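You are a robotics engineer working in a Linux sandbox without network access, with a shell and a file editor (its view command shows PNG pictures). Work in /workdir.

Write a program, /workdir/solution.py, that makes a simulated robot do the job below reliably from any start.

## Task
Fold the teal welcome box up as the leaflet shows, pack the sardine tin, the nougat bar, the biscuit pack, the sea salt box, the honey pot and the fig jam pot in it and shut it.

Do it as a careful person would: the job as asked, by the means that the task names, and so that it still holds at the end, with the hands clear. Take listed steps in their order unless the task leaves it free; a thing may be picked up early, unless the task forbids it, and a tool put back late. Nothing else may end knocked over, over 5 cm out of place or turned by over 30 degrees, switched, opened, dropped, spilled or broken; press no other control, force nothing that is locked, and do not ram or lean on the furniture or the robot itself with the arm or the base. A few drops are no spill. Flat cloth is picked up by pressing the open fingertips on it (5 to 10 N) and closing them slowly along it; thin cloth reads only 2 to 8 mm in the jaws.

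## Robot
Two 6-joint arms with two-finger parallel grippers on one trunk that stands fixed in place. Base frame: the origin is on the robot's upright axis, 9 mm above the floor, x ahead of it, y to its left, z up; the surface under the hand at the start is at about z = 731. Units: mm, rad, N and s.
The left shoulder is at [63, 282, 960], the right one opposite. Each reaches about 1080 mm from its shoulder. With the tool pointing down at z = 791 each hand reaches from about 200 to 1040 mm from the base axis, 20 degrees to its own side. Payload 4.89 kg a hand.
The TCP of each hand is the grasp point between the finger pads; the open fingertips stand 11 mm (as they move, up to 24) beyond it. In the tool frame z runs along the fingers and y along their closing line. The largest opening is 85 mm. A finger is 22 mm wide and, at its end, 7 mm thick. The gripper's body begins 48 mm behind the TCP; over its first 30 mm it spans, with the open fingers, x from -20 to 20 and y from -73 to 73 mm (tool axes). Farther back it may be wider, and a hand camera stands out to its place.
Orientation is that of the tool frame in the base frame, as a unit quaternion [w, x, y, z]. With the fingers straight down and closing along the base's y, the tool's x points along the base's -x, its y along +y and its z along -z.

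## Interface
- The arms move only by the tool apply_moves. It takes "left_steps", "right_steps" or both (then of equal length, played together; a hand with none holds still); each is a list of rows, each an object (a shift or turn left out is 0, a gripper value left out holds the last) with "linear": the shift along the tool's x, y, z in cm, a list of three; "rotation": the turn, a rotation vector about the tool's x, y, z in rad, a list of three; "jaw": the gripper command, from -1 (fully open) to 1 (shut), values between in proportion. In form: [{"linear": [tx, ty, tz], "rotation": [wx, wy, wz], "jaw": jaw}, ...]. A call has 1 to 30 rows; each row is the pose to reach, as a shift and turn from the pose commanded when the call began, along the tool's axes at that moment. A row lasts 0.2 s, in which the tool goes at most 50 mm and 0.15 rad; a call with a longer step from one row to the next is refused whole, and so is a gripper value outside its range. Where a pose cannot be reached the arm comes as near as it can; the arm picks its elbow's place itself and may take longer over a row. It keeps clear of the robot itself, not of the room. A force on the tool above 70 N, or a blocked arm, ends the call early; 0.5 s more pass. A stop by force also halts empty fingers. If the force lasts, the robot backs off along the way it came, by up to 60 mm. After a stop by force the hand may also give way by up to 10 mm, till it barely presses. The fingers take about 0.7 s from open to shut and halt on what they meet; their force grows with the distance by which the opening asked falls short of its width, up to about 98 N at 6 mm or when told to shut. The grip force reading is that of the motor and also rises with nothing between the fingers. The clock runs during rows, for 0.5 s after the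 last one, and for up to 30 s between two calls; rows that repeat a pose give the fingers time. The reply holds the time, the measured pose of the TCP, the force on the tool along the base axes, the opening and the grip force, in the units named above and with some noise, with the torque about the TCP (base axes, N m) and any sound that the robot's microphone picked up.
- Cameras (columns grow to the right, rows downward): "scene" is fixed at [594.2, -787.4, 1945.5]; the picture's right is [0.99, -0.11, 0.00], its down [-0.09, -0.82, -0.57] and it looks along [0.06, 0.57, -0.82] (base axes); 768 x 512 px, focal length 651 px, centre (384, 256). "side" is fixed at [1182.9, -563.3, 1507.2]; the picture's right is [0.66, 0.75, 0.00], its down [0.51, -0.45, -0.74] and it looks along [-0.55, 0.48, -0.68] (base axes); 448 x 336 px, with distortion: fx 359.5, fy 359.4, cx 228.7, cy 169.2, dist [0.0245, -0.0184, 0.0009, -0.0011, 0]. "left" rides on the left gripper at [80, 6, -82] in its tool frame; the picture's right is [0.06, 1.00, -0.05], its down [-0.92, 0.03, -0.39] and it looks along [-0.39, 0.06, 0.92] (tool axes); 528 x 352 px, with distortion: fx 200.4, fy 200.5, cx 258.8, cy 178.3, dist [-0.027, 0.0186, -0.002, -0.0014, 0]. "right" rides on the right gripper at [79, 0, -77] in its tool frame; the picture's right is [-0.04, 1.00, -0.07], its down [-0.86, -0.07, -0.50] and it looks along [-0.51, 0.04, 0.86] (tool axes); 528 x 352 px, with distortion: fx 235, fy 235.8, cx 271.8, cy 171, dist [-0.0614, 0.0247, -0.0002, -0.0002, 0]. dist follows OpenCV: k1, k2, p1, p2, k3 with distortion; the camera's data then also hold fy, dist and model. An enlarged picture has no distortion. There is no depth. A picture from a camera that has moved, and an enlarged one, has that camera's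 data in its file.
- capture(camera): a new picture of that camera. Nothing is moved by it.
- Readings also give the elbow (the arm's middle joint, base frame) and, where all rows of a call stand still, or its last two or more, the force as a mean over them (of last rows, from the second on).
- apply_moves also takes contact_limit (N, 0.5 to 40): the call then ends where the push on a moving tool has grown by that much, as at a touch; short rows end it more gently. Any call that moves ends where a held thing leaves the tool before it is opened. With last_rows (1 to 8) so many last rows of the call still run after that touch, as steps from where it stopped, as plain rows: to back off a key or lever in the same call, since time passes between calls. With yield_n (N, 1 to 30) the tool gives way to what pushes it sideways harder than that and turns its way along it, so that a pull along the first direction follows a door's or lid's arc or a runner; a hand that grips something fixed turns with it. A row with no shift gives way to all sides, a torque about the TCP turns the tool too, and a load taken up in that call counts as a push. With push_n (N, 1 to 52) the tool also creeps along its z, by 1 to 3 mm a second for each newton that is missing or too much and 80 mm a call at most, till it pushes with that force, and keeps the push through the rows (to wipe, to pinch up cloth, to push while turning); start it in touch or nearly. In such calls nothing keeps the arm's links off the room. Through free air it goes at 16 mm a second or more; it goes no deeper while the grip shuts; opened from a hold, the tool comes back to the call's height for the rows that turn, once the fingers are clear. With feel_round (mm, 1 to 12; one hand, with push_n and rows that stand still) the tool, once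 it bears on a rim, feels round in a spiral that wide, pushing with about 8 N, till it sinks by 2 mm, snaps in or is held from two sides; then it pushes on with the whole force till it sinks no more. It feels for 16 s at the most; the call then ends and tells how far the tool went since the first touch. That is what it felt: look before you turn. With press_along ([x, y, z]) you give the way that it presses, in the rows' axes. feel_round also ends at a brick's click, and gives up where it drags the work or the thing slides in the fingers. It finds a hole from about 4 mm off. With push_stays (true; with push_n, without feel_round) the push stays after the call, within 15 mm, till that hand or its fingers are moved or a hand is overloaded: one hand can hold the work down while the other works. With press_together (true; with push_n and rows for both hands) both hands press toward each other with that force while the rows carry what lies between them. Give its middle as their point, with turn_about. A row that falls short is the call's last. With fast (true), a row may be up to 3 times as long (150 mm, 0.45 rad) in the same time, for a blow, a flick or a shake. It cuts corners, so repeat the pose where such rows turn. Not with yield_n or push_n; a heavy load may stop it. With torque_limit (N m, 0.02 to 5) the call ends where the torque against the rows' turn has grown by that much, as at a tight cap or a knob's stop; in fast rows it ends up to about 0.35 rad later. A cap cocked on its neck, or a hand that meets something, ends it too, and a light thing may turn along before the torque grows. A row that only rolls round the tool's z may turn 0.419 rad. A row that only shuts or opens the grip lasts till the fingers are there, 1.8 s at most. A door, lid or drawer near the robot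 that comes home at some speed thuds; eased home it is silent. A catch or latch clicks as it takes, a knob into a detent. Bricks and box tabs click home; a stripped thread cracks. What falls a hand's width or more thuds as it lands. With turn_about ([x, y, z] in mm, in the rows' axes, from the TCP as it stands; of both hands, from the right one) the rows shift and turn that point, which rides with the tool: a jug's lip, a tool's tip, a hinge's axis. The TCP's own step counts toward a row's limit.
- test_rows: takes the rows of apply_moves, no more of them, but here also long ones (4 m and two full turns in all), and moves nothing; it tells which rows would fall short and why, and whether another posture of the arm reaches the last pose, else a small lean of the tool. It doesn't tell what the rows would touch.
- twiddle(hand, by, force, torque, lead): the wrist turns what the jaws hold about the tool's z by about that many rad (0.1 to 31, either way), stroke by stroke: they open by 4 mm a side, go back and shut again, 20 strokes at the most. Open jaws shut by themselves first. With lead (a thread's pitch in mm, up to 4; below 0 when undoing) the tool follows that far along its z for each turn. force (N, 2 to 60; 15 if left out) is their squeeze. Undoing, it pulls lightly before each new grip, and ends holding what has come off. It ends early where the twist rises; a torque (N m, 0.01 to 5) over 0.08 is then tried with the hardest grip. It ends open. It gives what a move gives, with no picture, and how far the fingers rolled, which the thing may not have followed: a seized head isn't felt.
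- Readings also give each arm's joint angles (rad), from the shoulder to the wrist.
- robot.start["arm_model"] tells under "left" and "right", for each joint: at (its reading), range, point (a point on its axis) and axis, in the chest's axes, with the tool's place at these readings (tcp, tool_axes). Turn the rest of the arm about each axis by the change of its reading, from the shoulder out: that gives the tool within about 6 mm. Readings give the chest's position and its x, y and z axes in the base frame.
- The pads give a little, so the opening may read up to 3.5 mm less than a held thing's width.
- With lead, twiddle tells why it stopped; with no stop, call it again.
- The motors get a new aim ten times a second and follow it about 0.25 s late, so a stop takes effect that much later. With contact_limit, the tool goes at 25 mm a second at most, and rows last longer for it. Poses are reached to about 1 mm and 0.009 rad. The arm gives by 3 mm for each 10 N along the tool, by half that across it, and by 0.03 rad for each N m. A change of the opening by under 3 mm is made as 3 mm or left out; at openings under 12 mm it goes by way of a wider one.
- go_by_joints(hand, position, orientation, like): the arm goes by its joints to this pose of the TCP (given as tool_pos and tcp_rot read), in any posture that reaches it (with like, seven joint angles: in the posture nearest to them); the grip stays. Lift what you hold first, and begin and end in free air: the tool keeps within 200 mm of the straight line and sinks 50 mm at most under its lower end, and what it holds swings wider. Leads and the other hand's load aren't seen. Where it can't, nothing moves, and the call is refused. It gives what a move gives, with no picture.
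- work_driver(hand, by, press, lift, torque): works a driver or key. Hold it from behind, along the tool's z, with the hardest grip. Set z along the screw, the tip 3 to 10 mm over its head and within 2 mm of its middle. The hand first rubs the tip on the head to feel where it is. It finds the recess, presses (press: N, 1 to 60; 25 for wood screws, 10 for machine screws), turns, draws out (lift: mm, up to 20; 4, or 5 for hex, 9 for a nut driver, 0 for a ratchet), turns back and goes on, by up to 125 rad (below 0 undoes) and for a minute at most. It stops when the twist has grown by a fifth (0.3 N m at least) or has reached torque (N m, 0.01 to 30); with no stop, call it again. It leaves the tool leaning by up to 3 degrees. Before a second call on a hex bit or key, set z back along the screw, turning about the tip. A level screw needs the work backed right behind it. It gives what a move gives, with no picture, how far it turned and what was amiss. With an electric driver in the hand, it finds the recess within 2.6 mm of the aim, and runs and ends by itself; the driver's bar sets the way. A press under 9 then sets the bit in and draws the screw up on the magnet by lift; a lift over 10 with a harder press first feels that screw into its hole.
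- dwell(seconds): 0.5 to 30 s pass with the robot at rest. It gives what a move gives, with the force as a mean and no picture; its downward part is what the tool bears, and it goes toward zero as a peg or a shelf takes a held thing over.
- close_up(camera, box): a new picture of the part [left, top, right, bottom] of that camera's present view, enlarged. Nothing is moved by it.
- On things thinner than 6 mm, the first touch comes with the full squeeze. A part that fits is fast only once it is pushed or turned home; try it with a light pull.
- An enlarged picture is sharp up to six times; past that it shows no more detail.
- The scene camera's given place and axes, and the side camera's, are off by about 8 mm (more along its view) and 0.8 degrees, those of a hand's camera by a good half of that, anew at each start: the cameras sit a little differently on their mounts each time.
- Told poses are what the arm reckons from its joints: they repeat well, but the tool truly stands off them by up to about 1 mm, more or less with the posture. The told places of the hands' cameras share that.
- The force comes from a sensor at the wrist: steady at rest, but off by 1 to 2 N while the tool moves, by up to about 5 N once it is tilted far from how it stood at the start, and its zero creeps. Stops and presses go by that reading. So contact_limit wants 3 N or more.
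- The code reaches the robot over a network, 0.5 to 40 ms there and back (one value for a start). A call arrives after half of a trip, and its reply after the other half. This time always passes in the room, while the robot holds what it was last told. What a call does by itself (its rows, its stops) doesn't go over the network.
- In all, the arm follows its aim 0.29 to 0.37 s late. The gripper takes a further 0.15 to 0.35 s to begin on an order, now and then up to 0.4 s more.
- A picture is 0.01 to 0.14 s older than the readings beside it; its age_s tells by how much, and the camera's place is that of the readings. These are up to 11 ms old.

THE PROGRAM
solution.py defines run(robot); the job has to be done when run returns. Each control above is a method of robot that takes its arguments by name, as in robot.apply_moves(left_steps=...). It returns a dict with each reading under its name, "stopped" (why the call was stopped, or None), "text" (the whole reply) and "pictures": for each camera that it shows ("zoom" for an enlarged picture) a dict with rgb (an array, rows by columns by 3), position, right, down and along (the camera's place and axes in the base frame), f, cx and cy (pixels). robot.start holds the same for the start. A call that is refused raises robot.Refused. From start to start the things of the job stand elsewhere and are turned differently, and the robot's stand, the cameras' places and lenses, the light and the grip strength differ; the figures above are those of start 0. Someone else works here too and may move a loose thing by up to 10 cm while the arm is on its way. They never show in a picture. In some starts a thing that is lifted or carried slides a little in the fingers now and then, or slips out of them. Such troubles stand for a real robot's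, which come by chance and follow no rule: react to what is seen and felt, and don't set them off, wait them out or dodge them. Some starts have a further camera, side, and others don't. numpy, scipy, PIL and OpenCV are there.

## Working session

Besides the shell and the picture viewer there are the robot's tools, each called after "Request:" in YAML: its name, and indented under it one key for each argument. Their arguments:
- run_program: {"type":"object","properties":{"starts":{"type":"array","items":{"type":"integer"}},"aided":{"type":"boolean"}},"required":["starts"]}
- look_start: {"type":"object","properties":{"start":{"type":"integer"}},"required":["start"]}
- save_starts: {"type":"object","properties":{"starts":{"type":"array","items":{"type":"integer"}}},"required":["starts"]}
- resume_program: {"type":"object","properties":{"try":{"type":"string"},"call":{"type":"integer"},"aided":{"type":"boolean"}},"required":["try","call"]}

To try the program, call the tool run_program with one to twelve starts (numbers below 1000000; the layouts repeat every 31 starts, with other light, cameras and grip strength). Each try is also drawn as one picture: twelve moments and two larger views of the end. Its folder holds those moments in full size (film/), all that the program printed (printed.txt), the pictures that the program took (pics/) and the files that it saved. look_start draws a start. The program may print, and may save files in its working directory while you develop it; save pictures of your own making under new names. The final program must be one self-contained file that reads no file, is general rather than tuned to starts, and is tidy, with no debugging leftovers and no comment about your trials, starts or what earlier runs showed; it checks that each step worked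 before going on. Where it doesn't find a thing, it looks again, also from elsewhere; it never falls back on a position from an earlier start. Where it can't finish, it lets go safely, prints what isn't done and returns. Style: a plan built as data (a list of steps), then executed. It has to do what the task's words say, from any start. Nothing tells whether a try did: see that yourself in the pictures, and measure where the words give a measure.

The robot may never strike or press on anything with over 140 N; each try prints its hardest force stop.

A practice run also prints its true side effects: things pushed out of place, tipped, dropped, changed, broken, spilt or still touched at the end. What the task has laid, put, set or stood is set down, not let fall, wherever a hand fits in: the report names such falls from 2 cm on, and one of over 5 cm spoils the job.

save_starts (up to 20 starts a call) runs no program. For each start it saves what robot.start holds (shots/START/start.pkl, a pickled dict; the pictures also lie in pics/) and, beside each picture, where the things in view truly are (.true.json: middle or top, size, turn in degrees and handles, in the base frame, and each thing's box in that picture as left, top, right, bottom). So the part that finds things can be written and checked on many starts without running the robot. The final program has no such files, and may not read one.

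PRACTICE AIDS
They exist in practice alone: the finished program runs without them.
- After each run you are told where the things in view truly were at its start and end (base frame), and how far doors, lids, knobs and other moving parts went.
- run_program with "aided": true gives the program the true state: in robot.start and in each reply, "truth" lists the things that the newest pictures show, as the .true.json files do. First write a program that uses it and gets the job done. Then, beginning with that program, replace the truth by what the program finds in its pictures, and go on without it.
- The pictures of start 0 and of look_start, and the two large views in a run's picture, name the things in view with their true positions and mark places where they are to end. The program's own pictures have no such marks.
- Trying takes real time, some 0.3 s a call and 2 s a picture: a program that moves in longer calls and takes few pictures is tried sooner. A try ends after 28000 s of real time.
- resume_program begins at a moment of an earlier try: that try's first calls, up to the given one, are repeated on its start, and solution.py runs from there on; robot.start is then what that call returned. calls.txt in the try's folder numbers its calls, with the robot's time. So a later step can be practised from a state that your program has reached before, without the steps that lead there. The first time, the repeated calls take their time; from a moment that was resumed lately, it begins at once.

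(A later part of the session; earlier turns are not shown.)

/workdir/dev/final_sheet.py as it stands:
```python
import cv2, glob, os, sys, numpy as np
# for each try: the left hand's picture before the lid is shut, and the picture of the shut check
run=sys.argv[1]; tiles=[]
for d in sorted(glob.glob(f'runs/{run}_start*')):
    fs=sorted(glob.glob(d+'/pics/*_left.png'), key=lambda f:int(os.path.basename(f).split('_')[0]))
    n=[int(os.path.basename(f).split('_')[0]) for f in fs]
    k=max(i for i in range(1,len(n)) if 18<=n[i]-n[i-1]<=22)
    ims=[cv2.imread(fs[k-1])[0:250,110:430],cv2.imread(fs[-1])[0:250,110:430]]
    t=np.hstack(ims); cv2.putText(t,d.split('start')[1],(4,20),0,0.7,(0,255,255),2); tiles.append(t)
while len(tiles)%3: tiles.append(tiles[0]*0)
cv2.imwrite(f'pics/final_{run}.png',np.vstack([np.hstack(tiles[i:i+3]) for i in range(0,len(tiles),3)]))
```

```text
truly, at the start (base frame, mm): teal welcome box middle [760.0, 6.0, 733.0], turned 180.0 degrees; sardine tin middle [836.0, 305.0, 742.0], turned -91.0 degrees; teal welcome box inside top [760.0, 5.0, 735.0], turned 180.0 degrees; nougat bar middle [695.0, 248.0, 743.0], turned 127.0 degrees; biscuit pack middle [903.0, -340.0, 748.0], turned 139.0 degrees; sea salt box middle [716.0, 444.0, 748.0], turned -52.0 degrees; honey pot middle [818.0, -356.0, 750.0], turned 1.0 degrees; fig jam pot middle [713.0, -361.0, 750.0], turned -112.0 degrees; teal welcome box right front ear middle [639.0, 120.0, 733.0], turned to -0.0 degrees (shut 90.0, open 0.0); teal welcome box inner wall middle [761.0, 173.0, 733.0], turned to -0.0 degrees (shut 90.0, open 0.0); teal welcome box wall top middle [761.0, 146.0, 733.0], turned to -0.0 degrees (shut 90.0, open 0.0); teal welcome box front wall middle [760.0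, 118.0, 733.0], turned to -0.0 degrees (shut 90.0, open 0.0); teal welcome box right side middle [638.0, 7.0, 733.0], turned to 0.0 degrees (shut 90.0, open 0.0); tennis ball middle [913.0, 412.0, 769.0], turned -35.0 degrees; grey lost property dish middle [913.0, 412.0, 744.0], turned -35.0 degrees
truly, at the end (base frame, mm): teal welcome box middle [741.0, 50.0, 733.0], turned -180.0 degrees; sardine tin middle [784.0, 83.0, 745.0], turned 0.0 degrees; teal welcome box inside top [741.0, 48.0, 735.0], turned -180.0 degrees; nougat bar middle [763.0, -10.0, 746.0], turned -179.0 degrees; biscuit pack middle [689.0, 84.0, 751.0], turned -180.0 degrees; sea salt box middle [685.0, 14.0, 751.0], turned -90.0 degrees; honey pot middle [796.0, 33.0, 753.0], turned 88.0 degrees; fig jam pot middle [738.0, 33.0, 753.0], turned -127.0 degrees; teal welcome box wall top middle [740.0, 134.0, 783.0], turned to 81.1 degrees (shut 90.0, open 0.0); teal welcome box right front ear middle [673.0, 133.0, 758.0], turned to 89.6 degrees (shut 90.0, open 0.0)
truly, parts that move: teal welcome box right front ear turns from 90 (shut) to 0 (open) degrees: -0 at the start, -62.9 to 111.8 on the way, 89.6 at the end; teal welcome box inner wall turns from 90 (shut) to 0 (open) degrees: -0 at the start, -0 to 108.8 on the way, 98 at the end; teal welcome box wall top turns from 90 (shut) to 0 (open) degrees: -0 at the start, -0 to 98.3 on the way, 81.1 at the end; teal welcome box front wall turns from 90 (shut) to 0 (open) degrees: -0 at the start, -0 to 90.8 on the way, 89.5 at the end; teal welcome box right side turns from 90 (shut) to 0 (open) degrees: 0 at the start, 0 to 156.9 on the way, 89.3 at the end; teal welcome box lid flap turns from 90 (shut) to 0 (open) degrees: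 0 at the start, -1.3 to 117.5 on the way, 87.1 at the end; teal welcome box right lid wing turns from 90 (shut) to 0 (open) degrees: 0 at the start, 0 to 129 on the way, 89.1 at the end; teal welcome box right back ear turns from 90 (shut) to 0 (open) degrees: 0 at the start, -62.9 to 115.5 on the way, 84.4 at the end
The box is folded, packed and shut.

start 135: the program ran to its end; ended at 860 s after 443 calls; force stops 0; side effects: none; picture: runs/090_start135/film.png
truly, at the start (base frame, mm): teal welcome box middle [718.0, 46.0, 747.0], turned 161.0 degrees; sardine tin middle [975.0, -193.0, 756.0], turned 29.0 degrees; teal welcome box inside top [717.0, 45.0, 748.0], turned 161.0 degrees; nougat bar middle [738.0, -381.0, 757.0], turned 39.0 degrees; biscuit pack middle [616.0, 556.0, 760.0], turned 8.0 degrees; sea salt box middle [924.0, -318.0, 761.0], turned 158.0 degrees; honey pot middle [577.0, 396.0, 763.0], turned -145.0 degrees; fig jam pot middle [865.0, 409.0, 763.0], turned 156.0 degrees; teal welcome box lid flap middle [614.0, -255.0, 747.0], turned to 0.0 degrees (shut 90.0, open 0.0); teal welcome box right lid wing middle [541.0, -126.0, 747.0], turned to 0.0 degrees (shut 90.0, open 0.0); teal welcome box lid middle [647.0, -159.0, 747.0], turned to 0.0 degrees (shut 90.0, open 0.0); teal welcome box back wall middle [682.0, -59.0, 747.0], turned to -0.0 degrees (shut 90.0, open 0.0); teal welcome box left lid wing middle [751.0, -198.0, 747.0], turned to 0.0 degrees (shut 90.0, open 0.0); teal welcome box right back ear middle [567.0, -19.0, 747.0], turned to 0.0 degrees (shut 90.0, open 0.0); teal welcome box right front ear middle [640.0, 192.0, 747.0], turned to -0.0 degrees (shut 90.0, open 0.0); teal welcome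 box left back ear middle [796.0, -98.0, 747.0], turned to 0.0 degrees (shut 90.0, open 0.0)
truly, at the end (base frame, mm): teal welcome box middle [720.0, 62.0, 747.0], turned 161.0 degrees; sardine tin middle [771.0, 77.0, 759.0], turned -20.0 degrees; nougat bar middle [722.0, -5.0, 760.0], turned -18.0 degrees; biscuit pack middle [684.0, 111.0, 763.0], turned -20.0 degrees; sea salt box middle [656.0, 45.0, 764.0], turned 161.0 degrees; honey pot middle [765.0, 26.0, 766.0], turned 105.0 degrees; fig jam pot middle [712.0, 46.0, 766.0], turned 122.0 degrees; tennis ball middle [729.0, 533.0, 782.0], turned -78.0 degrees; grey lost property dish middle [729.0, 533.0, 758.0], turned -78.0 degrees; teal welcome box right front ear middle [684.0, 163.0, 772.0], turned to 89.6 degrees (shut 90.0, open 0.0); teal welcome box wall top middle [748.0, 141.0, 796.0], turned to 80.9 degrees (shut 90.0, open 0.0)
truly, parts that move: teal welcome box lid flap turns from 90 (shut) to 0 (open) degrees: 0 at the start, -2.9 to 116.6 on the way, 86.8 at the end; teal welcome box right lid wing turns from 90 (shut) to 0 (open) degrees: 0 at the start, 0 to 130.9 on the way, 89.2 at the end; teal welcome box lid turns from 90 (shut) to 0 (open) degrees: 0 at the start, 0 to 92.9 on the way, 92.9 at the end; teal welcome box back wall turns from 90 (shut) to 0 (open) degrees: -0 at the start, -0.1 to 90.5 on the way, 87.4 at the end; teal welcome box left lid wing turns from 90 (shut) to 0 (open) degrees: 0 at the start, 0 to 134.6 on the way, 89.9 at the end; teal welcome box right back ear turns from 90 (shut) to 0 (open) degrees: 0 at the start, -67.2 to 116 on the way, 83.9 at the end; teal welcome box right front ear turns from 90 (shut) to 0 (open) degrees: -0 at the start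, -67.2 to 113.6 on the way, 89.6 at the end; teal welcome box left back ear turns from 90 (shut) to 0 (open) degrees: 0 at the start, -54.3 to 117.4 on the way, 88.9 at the end
The box is folded, packed and shut.
```

```bash
cd /workdir; sed -i 's/ims=\[cv2.imread(fs\[k-1\])\[0:250,110:430\]/ims=[cv2.imread(fs[k-1])[0:250,30:350]/' dev/final_sheet.py && python3 dev/final_sheet.py 090
```

```text
(no output)
```

View /workdir/pics/final_090.png

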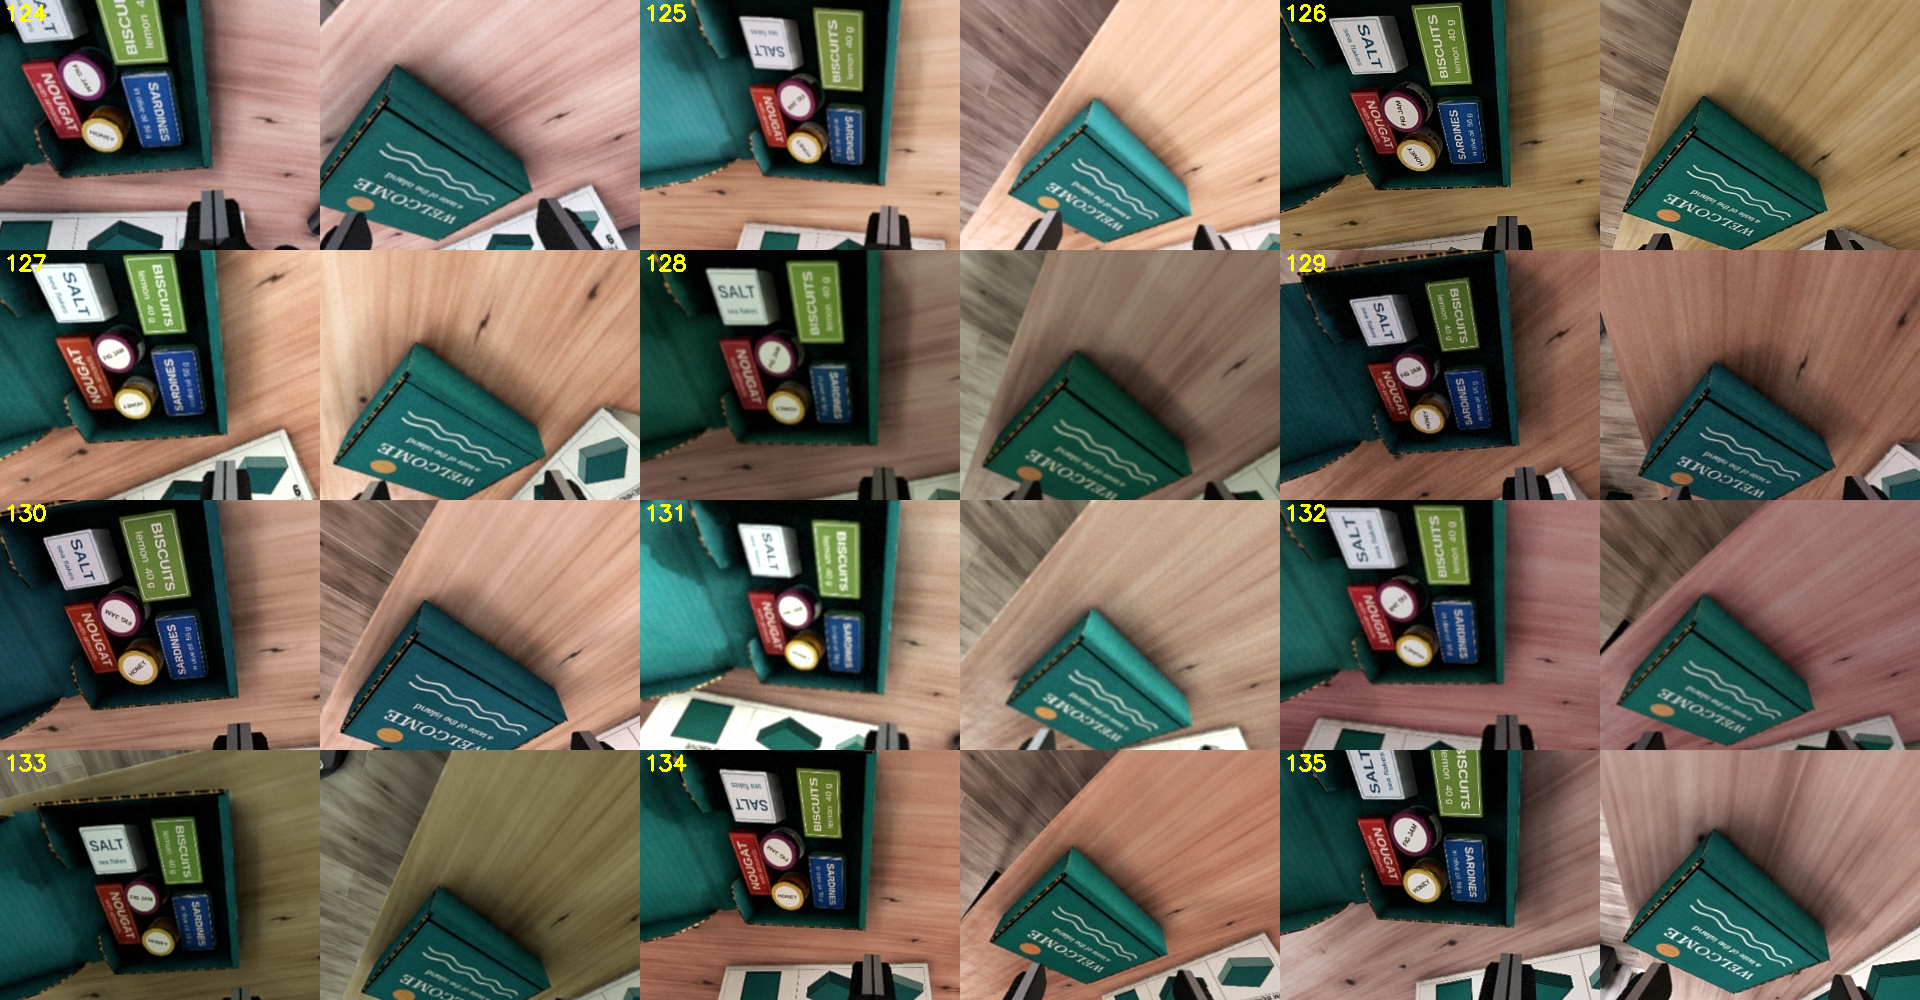

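Request:
run_program:
  starts: [136,137,138,139,140,141,142]

```text
start 136: the program ran to its end; ended at 139 s after 70 calls; force stops 2, the hardest at 77 N; side effects: none; picture: runs/091_start136/film.png
truly, at the start (base frame, mm): teal welcome box middle [787.0, 24.0, 745.0], turned 163.0 degrees; sardine tin middle [740.0, -367.0, 755.0], turned -17.0 degrees; teal welcome box inside top [787.0, 22.0, 746.0], turned 163.0 degrees; nougat bar middle [630.0, -375.0, 755.0], turned -140.0 degrees; biscuit pack middle [736.0, 294.0, 759.0], turned -6.0 degrees; sea salt box middle [847.0, 333.0, 760.0], turned -23.0 degrees; honey pot middle [821.0, 242.0, 762.0], turned 21.0 degrees; fig jam pot middle [986.0, -350.0, 762.0], turned -27.0 degrees; teal welcome box right front ear middle [705.0, 167.0, 745.0], turned to -0.0 degrees (shut 90.0, open 0.0); teal welcome box lid flap middle [693.0, -281.0, 745.0], turned to 0.0 degrees (shut 90.0, open 0.0); teal welcome box inner wall middle [837.0, 183.0, 745.0], turned to -0.0 degrees (shut 90.0, open 0.0); teal welcome box wall top middle [829.0, 157.0, 745.0], turned to -0.0 degrees (shut 90.0, open 0.0); teal welcome box front wall middle [820.0, 130.0, 745.0], turned to -0.0 degrees (shut 90.0, open 0.0); teal welcome box right side middle [672.0, 60.0, 745.0], turned to 0.0 degrees (shut 90.0, open 0.0); teal welcome box lid middle [723.0, -184.0, 745.0], turned to 0.0 degrees (shut 90.0, open 0.0); teal welcome box right lid wing middle [616.0, -154.0, 745.0], turned to 0.0 degrees (shut 90.0, open 0.0)
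truly, at the end (base frame, mm): teal welcome box middle [799.0, 23.0, 745.0], turned 161.0 degrees; sardine tin middle [740.0, -367.0, 755.0], turned -17.0 degrees; teal welcome box inside top [798.0, 21.0, 747.0], turned 161.0 degrees; nougat bar middle [630.0, -375.0, 755.0], turned -140.0 degrees; biscuit pack middle [736.0, 294.0, 759.0], turned -6.0 degrees; sea salt box middle [847.0, 333.0, 760.0], turned -23.0 degrees; honey pot middle [655.0, 116.0, 762.0], turned 19.0 degrees; fig jam pot middle [986.0, -350.0, 762.0], turned -27.0 degrees; teal welcome box lid flap middle [695.0, -278.0, 745.0], turned to 0.0 degrees (shut 90.0, open 0.0); teal welcome box right lid wing middle [622.0, -149.0, 745.0], turned to 0.0 degrees (shut 90.0, open 0.0)
truly, parts that move: teal welcome box right front ear turns from 90 (shut) to 0 (open) degrees: -0 at the start, -0 to 0.1 on the way, 0.1 at the end; teal welcome box lid flap turns from 90 (shut) to 0 (open) degrees: 0 at the start, 0 to 0 on the way, 0 at the end; teal welcome box inner wall turns from 90 (shut) to 0 (open) degrees: -0 at the start, -0 to -0 on the way, 0 at the end; teal welcome box wall top turns from 90 (shut) to 0 (open) degrees: -0 at the start, -0 to -0 on the way, 0 at the end; teal welcome box front wall turns from 90 (shut) to 0 (open) degrees: -0 at the start, -0 to 0.1 on the way, 0.1 at the end; teal welcome box right side turns from 90 (shut) to 0 (open) degrees: 0 at the start, 0 to 0.2 on the way, 0.2 at the end; teal welcome box lid turns from 90 (shut) to 0 (open) degrees: 0 at the start, -0.1 to 0 on the way, 0 at the end; teal welcome box right lid wing turns from 90 (shut) to 0 (open) degrees: 0 at the start, 0 to 0 on the way, 0 at the end
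Trying again: it slipped out of the fingers.
Trying again: stopped in row 5 (left hand): the force on the tool passed its limit at 76 N (the readings are from after the stop); the commanded pose is now the measured one.
Stopped: stopped in row 5 (left hand): the force on the tool passed its limit at 77 N (the readings are from after the stop); the commanded pose is now the measured one. Not done: fold the near side up; draw the box within reach; fold the far side up; turn the far front ear in; turn the near front ear in; raise the front wall; roll the inner wall over the ears; turn the far back ear in; turn the near back ear in; raise the back wall; take the lid up; fold the far wing in; fold the near wing in; take the flap; fold the flap; pack the sardine tin; pack the nougat bar; pack the biscuit pack; pack the sea salt box; pack the honey pot; pack the fig jam pot; shut the lid; leave the box clear of the table's edge.

start 137: the program ran to its end; ended at 906 s after 463 calls; force stops 0; side effects: none; picture: runs/091_start137/film.png
truly, at the start (base frame, mm): teal welcome box middle [711.0, 33.0, 740.0], turned -177.0 degrees; sardine tin middle [1054.0, -274.0, 750.0], turned 179.0 degrees; teal welcome box inside top [712.0, 31.0, 741.0], turned -177.0 degrees; nougat bar middle [750.0, 278.0, 749.0], turned 88.0 degrees; biscuit pack middle [780.0, -466.0, 753.0], turned 120.0 degrees; sea salt box middle [948.0, -241.0, 756.0], turned -77.0 degrees; honey pot middle [706.0, 401.0, 758.0], turned 107.0 degrees; fig jam pot middle [630.0, 349.0, 758.0], turned -138.0 degrees; teal welcome box inner wall middle [702.0, 199.0, 740.0], turned to -0.0 degrees (shut 90.0, open 0.0); teal welcome box right front ear middle [584.0, 139.0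, 740.0], turned to -0.0 degrees (shut 90.0, open 0.0); teal welcome box right lid wing middle [613.0, -193.0, 740.0], turned to 0.0 degrees (shut 90.0, open 0.0); teal welcome box wall top middle [704.0, 172.0, 740.0], turned to -0.0 degrees (shut 90.0, open 0.0); teal welcome box lid flap middle [729.0, -285.0, 740.0], turned to 0.0 degrees (shut 90.0, open 0.0); teal welcome box front wall middle [705.0, 144.0, 740.0], turned to -0.0 degrees (shut 90.0, open 0.0); teal welcome box lid middle [723.0, -184.0, 740.0], turned to 0.0 degrees (shut 90.0, open 0.0); teal welcome box right back ear middle [597.0, -84.0, 740.0], turned to 0.0 degrees (shut 90.0, open 0.0)
truly, at the end (base frame, mm): teal welcome box middle [710.0, 17.0, 740.0], turned -169.0 degrees; sardine tin middle [745.0, 60.0, 753.0], turned -169.0 degrees; teal welcome box inside top [710.0, 15.0, 741.0], turned -169.0 degrees; nougat bar middle [744.0, -37.0, 752.0], turned -169.0 degrees; biscuit pack middle [656.0, 39.0, 756.0], turned -169.0 degrees; sea salt box middle [663.0, -31.0, 759.0], turned 11.0 degrees; honey pot middle [767.0, 13.0, 761.0], turned 28.0 degrees; fig jam pot middle [710.0, 1.0, 761.0], turned -142.0 degrees
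truly, parts that move: teal welcome box inner wall turns from 90 (shut) to 0 (open) degrees: -0 at the start, -0 to 108.6 on the way, 98.5 at the end; teal welcome box right front ear turns from 90 (shut) to 0 (open) degrees: -0 at the start, -62 to 112.4 on the way, 89.6 at the end; teal welcome box right lid wing turns from 90 (shut) to 0 (open) degrees: 0 at the start, 0 to 133.6 on the way, 89.8 at the end; teal welcome box wall top turns from 90 (shut) to 0 (open) degrees: -0 at the start, -0 to 98.2 on the way, 80.6 at the end; teal welcome box lid flap turns from 90 (shut) to 0 (open) degrees: 0 at the start, -2 to 115.8 on the way, 87.3 at the end; teal welcome box front wall turns from 90 (shut) to 0 (open) degrees: -0 at the start, -0 to 90.7 on the way, 89.5 at the end; teal welcome box lid turns from 90 (shut) to 0 (open) degrees: 0 at the start, 0 to 92.3 on the way, 92.3 at the end; teal welcome box right back ear turns from 90 (shut) to 0 (open) degrees: 0 at the start, -62 to 117.2 on the way, 84.5 at the end
The box is folded, packed and shut.

start 138: the program ran to its end; ended at 821 s after 415 calls; force stops 0; side effects: none; picture: runs/091_start138/film.png
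truly, at the start (base frame, mm): teal welcome box middle [749.0, 105.0, 749.0], turned -176.0 degrees; sardine tin middle [617.0, 453.0, 759.0], turned 1.0 degrees; teal welcome box inside top [749.0, 103.0, 751.0], turned -176.0 degrees; nougat bar middle [774.0, -381.0, 758.0], turned 84.0 degrees; biscuit pack middle [697.0, -303.0, 763.0], turned -132.0 degrees; sea salt box middle [637.0, 350.0, 763.0], turned 73.0 degrees; honey pot middle [715.0, 443.0, 767.0], turned -165.0 degrees; fig jam pot middle [987.0, -278.0, 767.0], turned 8.0 degrees; teal welcome box right lid wing middle [656.0, -124.0, 749.0], turned to 0.0 degrees (shut 90.0, open 0.0); teal welcome box lid flap middle [774.0, -213.0, 749.0], turned to 0.0 degrees (shut 90.0, open 0.0); teal welcome box right front ear middle [620.0, 207.0, 749.0], turned to -0.0 degrees (shut 90.0, open 0.0); teal welcome box lid middle [766.0, -112.0, 749.0], turned to 0.0 degrees (shut 90.0, open 0.0); teal welcome box right back ear middle [637.0, -15.0, 749.0], turned to 0.0 degrees (shut 90.0, open 0.0); teal welcome box inner wall middle [736.0, 271.0, 749.0], turned to -0.0 degrees (shut 90.0, open 0.0); teal welcome box wall top middle [738.0, 244.0, 749.0], turned to -0.0 degrees (shut 90.0, open 0.0); teal welcome box right side middle [628.0, 95.0, 749.0], turned to 0.0 degrees (shut 90.0, open 0.0)
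truly, at the end (base frame, mm): teal welcome box middle [750.0, 102.0, 749.0], turned -176.0 degrees; sardine tin middle [790.0, 137.0, 762.0], turned 4.0 degrees; nougat bar middle [779.0, 43.0, 761.0], turned 5.0 degrees; biscuit pack middle [696.0, 132.0, 766.0], turned -176.0 degrees; sea salt box middle [698.0, 61.0, 766.0], turned 94.0 degrees; honey pot middle [806.0, 89.0, 770.0], turned 104.0 degrees; fig jam pot middle [749.0, 82.0, 770.0], turned 70.0 degrees; teal welcome box wall top middle [744.0, 186.0, 799.0], turned to 80.8 degrees (shut 90.0, open 0.0); teal welcome box right front ear middle [677.0, 181.0, 774.0], turned to 89.6 degrees (shut 90.0, open 0.0); tennis ball middle [848.0, 456.0, 785.0], turned 2.0 degrees; teal welcome box front wall middle [744.0, 189.0, 774.0], turned to 89.5 degrees (shut 90.0, open 0.0); teal welcome box inner wall middle [744.0, 182.0, 775.0], turned to 98.3 degrees (shut 90.0, open 0.0); teal welcome box lid flap middle [744.0, 177.0, 778.0], turned to 87.1 degrees (shut 90.0, open 0.0); grey lost property dish middle [848.0, 456.0, 761.0], turned 2.0 degrees
truly, parts that move: teal welcome box right lid wing turns from 90 (shut) to 0 (open) degrees: 0 at the start, 0 to 130.3 on the way, 89.3 at the end; teal welcome box lid flap turns from 90 (shut) to 0 (open) degrees: 0 at the start, -2 to 115.6 on the way, 87.1 at the end; teal welcome box right front ear turns from 90 (shut) to 0 (open) degrees: -0 at the start, -66.2 to 113.7 on the way, 89.6 at the end; teal welcome box lid turns from 90 (shut) to 0 (open) degrees: 0 at the start, 0 to 92.6 on the way, 92.6 at the end; teal welcome box right back ear turns from 90 (shut) to 0 (open) degrees: 0 at the start, -66.2 to 117 on the way, 84 at the end; teal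 welcome box inner wall turns from 90 (shut) to 0 (open) degrees: -0 at the start, -0 to 107.7 on the way, 98.3 at the end; teal welcome box wall top turns from 90 (shut) to 0 (open) degrees: -0 at the start, -0 to 98.5 on the way, 80.8 at the end; teal welcome box right side turns from 90 (shut) to 0 (open) degrees: 0 at the start, 0 to 158 on the way, 89.2 at the end
The box is folded, packed and shut.

start 139: the program ran to its end; ended at 915 s after 479 calls; force stops 0; side effects: none; picture: runs/091_start139/film.png
truly, at the start (base frame, mm): teal welcome box middle [795.0, 68.0, 748.0], turned -174.0 degrees; sardine tin middle [704.0, 375.0, 757.0], turned 153.0 degrees; teal welcome box inside top [795.0, 66.0, 749.0], turned -174.0 degrees; nougat bar middle [676.0, 459.0, 757.0], turned 39.0 degrees; biscuit pack middle [864.0, -306.0, 761.0], turned 139.0 degrees; sea salt box middle [671.0, -268.0, 762.0], turned 60.0 degrees; honey pot middle [654.0, 295.0, 765.0], turned -164.0 degrees; fig jam pot middle [712.0, -417.0, 765.0], turned -1.0 degrees; teal welcome box inner wall middle [777.0, 233.0, 748.0], turned to -0.0 degrees (shut 90.0, open 0.0); teal welcome box right front ear middle [663.0, 167.0, 748.0], turned to -0.0 degrees (shut 90.0, open 0.0); teal welcome box wall top middle [780.0, 206.0, 748.0], turned to -0.0 degrees (shut 90.0, open 0.0); teal welcome box right lid wing middle [708.0, -163.0, 748.0], turned to 0.0 degrees (shut 90.0, open 0.0); teal welcome box front wall middle [783.0, 178.0, 748.0], turned to -0.0 degrees (shut 90.0, open 0.0); teal welcome box right back ear middle [687.0, -55.0, 748.0], turned to 0.0 degrees (shut 90.0, open 0.0); teal welcome box right side middle [675.0, 55.0, 748.0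], turned to 0.0 degrees (shut 90.0, open 0.0); teal welcome box left front ear middle [903.0, 193.0, 748.0], turned to -0.0 degrees (shut 90.0, open 0.0)
truly, at the end (base frame, mm): teal welcome box middle [763.0, 70.0, 748.0], turned -174.0 degrees; sardine tin middle [803.0, 110.0, 760.0], turned -174.0 degrees; teal welcome box inside top [763.0, 68.0, 749.0], turned -174.0 degrees; nougat bar middle [793.0, 13.0, 760.0], turned 6.0 degrees; biscuit pack middle [709.0, 97.0, 764.0], turned -173.0 degrees; sea salt box middle [712.0, 26.0, 765.0], turned 7.0 degrees; honey pot middle [819.0, 60.0, 768.0], turned 131.0 degrees; fig jam pot middle [762.0, 51.0, 768.0], turned 66.0 degrees; teal welcome box wall top middle [753.0, 153.0, 797.0], turned to 80.7 degrees (shut 90.0, open 0.0); teal welcome box right front ear middle [686.0, 145.0, 772.0], turned to 89.6 degrees (shut 90.0, open 0.0)
truly, parts that move: teal welcome box inner wall turns from 90 (shut) to 0 (open) degrees: -0 at the start, -0 to 109.5 on the way, 98.3 at the end; teal welcome box right front ear turns from 90 (shut) to 0 (open) degrees: -0 at the start, -58.6 to 111.9 on the way, 89.6 at the end; teal welcome box wall top turns from 90 (shut) to 0 (open) degrees: -0 at the start, -0 to 98.3 on the way, 80.7 at the end; teal welcome box right lid wing turns from 90 (shut) to 0 (open) degrees: 0 at the start, 0 to 133.9 on the way, 90.2 at the end; teal welcome box front wall turns from 90 (shut) to 0 (open) degrees: -0 at the start, -0 to 90.7 on the way, 89.5 at the end; teal welcome box right back ear turns from 90 (shut) to 0 (open) degrees: 0 at the start, -58.5 to 116.8 on the way, 84.5 at the end; teal welcome box right side turns from 90 (shut) to 0 (open) degrees: 0 at the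 start, 0 to 155.6 on the way, 89.6 at the end; teal welcome box left front ear turns from 90 (shut) to 0 (open) degrees: -0 at the start, -42.6 to 115 on the way, 89.6 at the end
The box is folded, packed and shut.

start 140: the program ran to its end; ended at 920 s after 475 calls; force stops 0; side effects: none; picture: runs/091_start140/film.png
truly, at the start (base frame, mm): teal welcome box middle [736.0, -135.0, 736.0], turned 176.0 degrees; sardine tin middle [601.0, -516.0, 746.0], turned -57.0 degrees; teal welcome box inside top [736.0, -136.0, 738.0], turned 176.0 degrees; nougat bar middle [803.0, 115.0, 747.0], turned -80.0 degrees; biscuit pack middle [680.0, 99.0, 750.0], turned -136.0 degrees; sea salt box middle [625.0, -715.0, 751.0], turned 103.0 degrees; honey pot middle [674.0, 240.0, 752.0], turned -146.0 degrees; fig jam pot middle [797.0, -654.0, 752.0], turned -18.0 degrees; teal welcome box right lid wing middle [609.0, -346.0, 736.0], turned to 0.0 degrees (shut 90.0, open 0.0); teal welcome box right back ear middle [608.0, -236.0, 736.0], turned to 0.0 degrees (shut 90.0, open 0.0); teal welcome box right front ear middle [624.0, -14.0, 736.0], turned to -0.0 degrees (shut 90.0, open 0.0); teal welcome box lid middle [720.0, -351.0, 736.0], turned to 0.0 degrees (shut 90.0, open 0.0); teal welcome box lid flap middle [713.0, -453.0, 736.0], turned to 0.0 degrees (shut 90.0, open 0.0); teal welcome box back wall middle [728.0, -246.0, 736.0], turned to -0.0 degrees (shut 90.0, open 0.0); teal welcome box right side middle [616.0, -126.0, 736.0], turned to 0.0 degrees (shut 90.0, open 0.0); teal welcome box inner wall middle [749.0, 31.0, 736.0], turned to -0.0 degrees (shut 90.0, open 0.0)
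truly, at the end (base frame, mm): teal welcome box middle [719.0, -139.0, 736.0], turned 179.0 degrees; sardine tin middle [764.0, -108.0, 749.0], turned -1.0 degrees; teal welcome box inside top [719.0, -140.0, 738.0], turned 179.0 degrees; nougat bar middle [744.0, -200.0, 750.0], turned 179.0 degrees; biscuit pack middle [669.0, -104.0, 753.0], turned 179.0 degrees; honey pot middle [775.0, -158.0, 755.0], turned -98.0 degrees; fig jam pot middle [715.0, -157.0, 755.0], turned 50.0 degrees; teal welcome box right back ear middle [648.0, -221.0, 761.0], turned to 89.4 degrees (shut 90.0, open 0.0); teal welcome box back wall middle [717.0, -226.0, 761.0], turned to 87.4 degrees (shut 90.0, open 0.0); teal welcome box lid middle [719.0, -146.0, 785.0], turned to 92.6 degrees (shut 90.0, open 0.0); teal welcome box right lid wing middle [626.0, -141.0, 766.0], turned to 88.4 degrees (shut 90.0, open 0.0); teal welcome box left back ear middle [787.0, -223.0, 761.0], turned to 89.4 degrees (shut 90.0, open 0.0); teal welcome box right side middle [622.0, -137.0, 761.0], turned to 89.2 degrees (shut 90.0, open 0.0)
truly, parts that move: teal welcome box right lid wing turns from 90 (shut) to 0 (open) degrees: 0 at the start, 0 to 133.5 on the way, 88.4 at the end; teal welcome box right back ear turns from 90 (shut) to 0 (open) degrees: 0 at the start, -69 to 115.2 on the way, 89.4 at the end; teal welcome box right front ear turns from 90 (shut) to 0 (open) degrees: -0 at the start, -69 to 112.7 on the way, 89.6 at the end; teal welcome box lid turns from 90 (shut) to 0 (open) degrees: 0 at the start, -2 to 92.6 on the way, 92.6 at the end; teal welcome box lid flap turns from 90 (shut) to 0 (open) degrees: 0 at the start, -1.5 to 116.1 on the way, 87.1 at the end; teal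 welcome box back wall turns from 90 (shut) to 0 (open) degrees: -0 at the start, -0 to 90.5 on the way, 87.4 at the end; teal welcome box right side turns from 90 (shut) to 0 (open) degrees: 0 at the start, 0 to 158.3 on the way, 89.2 at the end; teal welcome box inner wall turns from 90 (shut) to 0 (open) degrees: -0 at the start, -0 to 109.3 on the way, 98.4 at the end
The box is folded, packed and shut.

start 141: the program ran to its end; ended at 854 s after 444 calls; force stops 0; side effects: none; picture: runs/091_start141/film.png
truly, at the start (base frame, mm): teal welcome box middle [778.0, 126.0, 744.0], turned -176.0 degrees; sardine tin middle [900.0, 379.0, 754.0], turned -19.0 degrees; teal welcome box inside top [778.0, 125.0, 745.0], turned -176.0 degrees; nougat bar middle [718.0, -267.0, 752.0], turned 80.0 degrees; biscuit pack middle [827.0, -394.0, 757.0], turned -50.0 degrees; sea salt box middle [851.0, -319.0, 759.0], turned -31.0 degrees; honey pot middle [679.0, 403.0, 761.0], turned -87.0 degrees; fig jam pot middle [810.0, 518.0, 761.0], turned -12.0 degrees; teal welcome box inner wall middle [765.0, 292.0, 744.0], turned to -0.0 degrees (shut 90.0, open 0.0); teal welcome box wall top middle [767.0, 265.0, 744.0], turned to -0.0 degrees (shut 90.0, open 0.0); teal welcome box front wall middle [769.0, 237.0, 744.0], turned to -0.0 degrees (shut 90.0, open 0.0); teal welcome box right front ear middle [649.0, 229.0, 744.0], turned to -0.0 degrees (shut 90.0, open 0.0); teal welcome box left front ear middle [890.0, 248.0, 744.0], turned to -0.0 degrees (shut 90.0, open 0.0); teal welcome box right lid wing middle [684.0, -102.0, 744.0], turned to 0.0 degrees (shut 90.0, open 0.0); teal welcome box right side middle [657.0, 117.0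, 744.0], turned to 0.0 degrees (shut 90.0, open 0.0); teal welcome box right back ear middle [666.0, 7.0, 744.0], turned to 0.0 degrees (shut 90.0, open 0.0)
truly, at the end (base frame, mm): teal welcome box middle [777.0, 132.0, 744.0], turned -176.0 degrees; sardine tin middle [813.0, 166.0, 757.0], turned 4.0 degrees; teal welcome box inside top [777.0, 130.0, 745.0], turned -176.0 degrees; nougat bar middle [805.0, 72.0, 755.0], turned 4.0 degrees; biscuit pack middle [729.0, 160.0, 760.0], turned 4.0 degrees; sea salt box middle [725.0, 91.0, 762.0], turned 4.0 degrees; honey pot middle [833.0, 119.0, 764.0], turned -161.0 degrees; fig jam pot middle [775.0, 112.0, 764.0], turned -38.0 degrees; teal welcome box right front ear middle [703.0, 210.0, 768.0], turned to 89.6 degrees (shut 90.0, open 0.0); teal welcome box wall top middle [770.0, 215.0, 793.0], turned to 80.8 degrees (shut 90.0, open 0.0); teal welcome box front wall middle [770.0, 219.0, 768.0], turned to 89.5 degrees (shut 90.0, open 0.0); teal welcome box lid flap middle [771.0, 207.0, 773.0], turned to 87.1 degrees (shut 90.0, open 0.0); teal welcome box inner wall middle [771.0, 212.0, 770.0], turned to 98.2 degrees (shut 90.0, open 0.0)
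truly, parts that move: teal welcome box inner wall turns from 90 (shut) to 0 (open) degrees: -0 at the start, -0 to 109.1 on the way, 98.2 at the end; teal welcome box wall top turns from 90 (shut) to 0 (open) degrees: -0 at the start, -0 to 99 on the way, 80.8 at the end; teal welcome box front wall turns from 90 (shut) to 0 (open) degrees: -0 at the start, -0 to 90.8 on the way, 89.5 at the end; teal welcome box right front ear turns from 90 (shut) to 0 (open) degrees: -0 at the start, -72.2 to 111.2 on the way, 89.6 at the end; teal welcome box left front ear turns from 90 (shut) to 0 (open) degrees: -0 at the start, -66.8 to 114.9 on the way, 89.6 at the end; teal welcome box right lid wing turns from 90 (shut) to 0 (open) degrees: 0 at the start, 0 to 129.2 on the way, 89.4 at the end; teal welcome box right side turns from 90 (shut) to 0 (open) degrees: 0 at the start, 0 to 159.3 on the way, 89.4 at the end; teal welcome box right back ear turns from 90 (shut) to 0 (open) degrees: 0 at the start, -72.2 to 115.3 on the way, 83.6 at the end
The box is folded, packed and shut.

start 142: the program ran to its end; ended at 859 s after 437 calls; force stops 0; side effects: none; picture: runs/091_start142/film.png
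truly, at the start (base frame, mm): teal welcome box middle [778.0, 162.0, 739.0], turned 160.0 degrees; sardine tin middle [844.0, -202.0, 749.0], turned -152.0 degrees; teal welcome box inside top [777.0, 161.0, 740.0], turned 160.0 degrees; nougat bar middle [730.0, -438.0, 747.0], turned -45.0 degrees; biscuit pack middle [868.0, 479.0, 752.0], turned 99.0 degrees; sea salt box middle [721.0, -284.0, 754.0], turned 38.0 degrees; honey pot middle [676.0, 384.0, 755.0], turned -97.0 degrees; fig jam pot middle [692.0, 474.0, 755.0], turned -155.0 degrees; teal welcome box right front ear middle [702.0, 309.0, 739.0], turned to -0.0 degrees (shut 90.0, open 0.0); teal welcome box lid flap middle [670.0, -138.0, 739.0], turned to 0.0 degrees (shut 90.0, open 0.0); teal welcome box right side middle [664.0, 203.0, 739.0], turned to 0.0 degrees (shut 90.0, open 0.0); teal welcome box right lid wing middle [599.0, -8.0, 739.0], turned to 0.0 degrees (shut 90.0, open 0.0); teal welcome box lid middle [705.0, -42.0, 739.0], turned to 0.0 degrees (shut 90.0, open 0.0); teal welcome box inner wall middle [834.0, 319.0, 739.0], turned to -0.0 degrees (shut 90.0, open 0.0); teal welcome box wall top middle [825.0, 293.0, 739.0], turned to -0.0 degrees (shut 90.0, open 0.0); teal welcome box front wall middle [815.0, 267.0, 739.0], turned to -0.0 degrees (shut 90.0, open 0.0)
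truly, at the end (base frame, mm): teal welcome box middle [749.0, 141.0, 739.0], turned 160.0 degrees; sardine tin middle [800.0, 155.0, 752.0], turned 159.0 degrees; teal welcome box inside top [748.0, 139.0, 740.0], turned 160.0 degrees; nougat bar middle [750.0, 74.0, 750.0], turned -21.0 degrees; biscuit pack middle [713.0, 191.0, 755.0], turned 159.0 degrees; sea salt box middle [685.0, 125.0, 757.0], turned -20.0 degrees; honey pot middle [795.0, 105.0, 758.0], turned 154.0 degrees; fig jam pot middle [739.0, 123.0, 758.0], turned -116.0 degrees; teal welcome box right front ear middle [714.0, 242.0, 764.0], turned to 89.6 degrees (shut 90.0, open 0.0); teal welcome box wall top middle [778.0, 219.0, 788.0], turned to 81.2 degrees (shut 90.0, open 0.0); teal welcome box right lid wing middle [661.0, 169.0, 768.0], turned to 88.8 degrees (shut 90.0, open 0.0); teal welcome box right side middle [658.0, 174.0, 763.0], turned to 89.3 degrees (shut 90.0, open 0.0); teal welcome box front wall middle [779.0, 222.0, 763.0], turned to 89.5 degrees (shut 90.0, open 0.0); teal welcome box lid flap middle [775.0, 211.0, 767.0], turned to 86.9 degrees (shut 90.0, open 0.0); teal welcome box inner wall middle [776.0, 216.0, 765.0], turned to 97.9 degrees (shut 90.0, open 0.0); teal welcome box lid middle [746.0, 134.0, 787.0], turned to 92.8 degrees (shut 90.0, open 0.0)
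truly, parts that move: teal welcome box right front ear turns from 90 (shut) to 0 (open) degrees: -0 at the start, -68.8 to 111.6 on the way, 89.6 at the end; teal welcome box lid flap turns from 90 (shut) to 0 (open) degrees: 0 at the start, -1.5 to 114.2 on the way, 86.9 at the end; teal welcome box right side turns from 90 (shut) to 0 (open) degrees: 0 at the start, 0 to 158.3 on the way, 89.3 at the end; teal welcome box right lid wing turns from 90 (shut) to 0 (open) degrees: 0 at the start, 0 to 130.1 on the way, 88.8 at the end; teal welcome box lid turns from 90 (shut) to 0 (open) degrees: 0 at the start, -1.5 to 92.8 on the way, 92.8 at the end; teal welcome box inner wall turns from 90 (shut) to 0 (open) degrees: -0 at the start, -0 to 108.4 on the way, 97.9 at the end; teal welcome box wall top turns from 90 (shut) to 0 (open) degrees: -0 at the start, -0 to 98.6 on the way, 81.2 at the end; teal welcome box front wall turns from 90 (shut) to 0 (open) degrees: -0 at the start, -0 to 90.7 on the way, 89.5 at the end
The box is folded, packed and shut.
```

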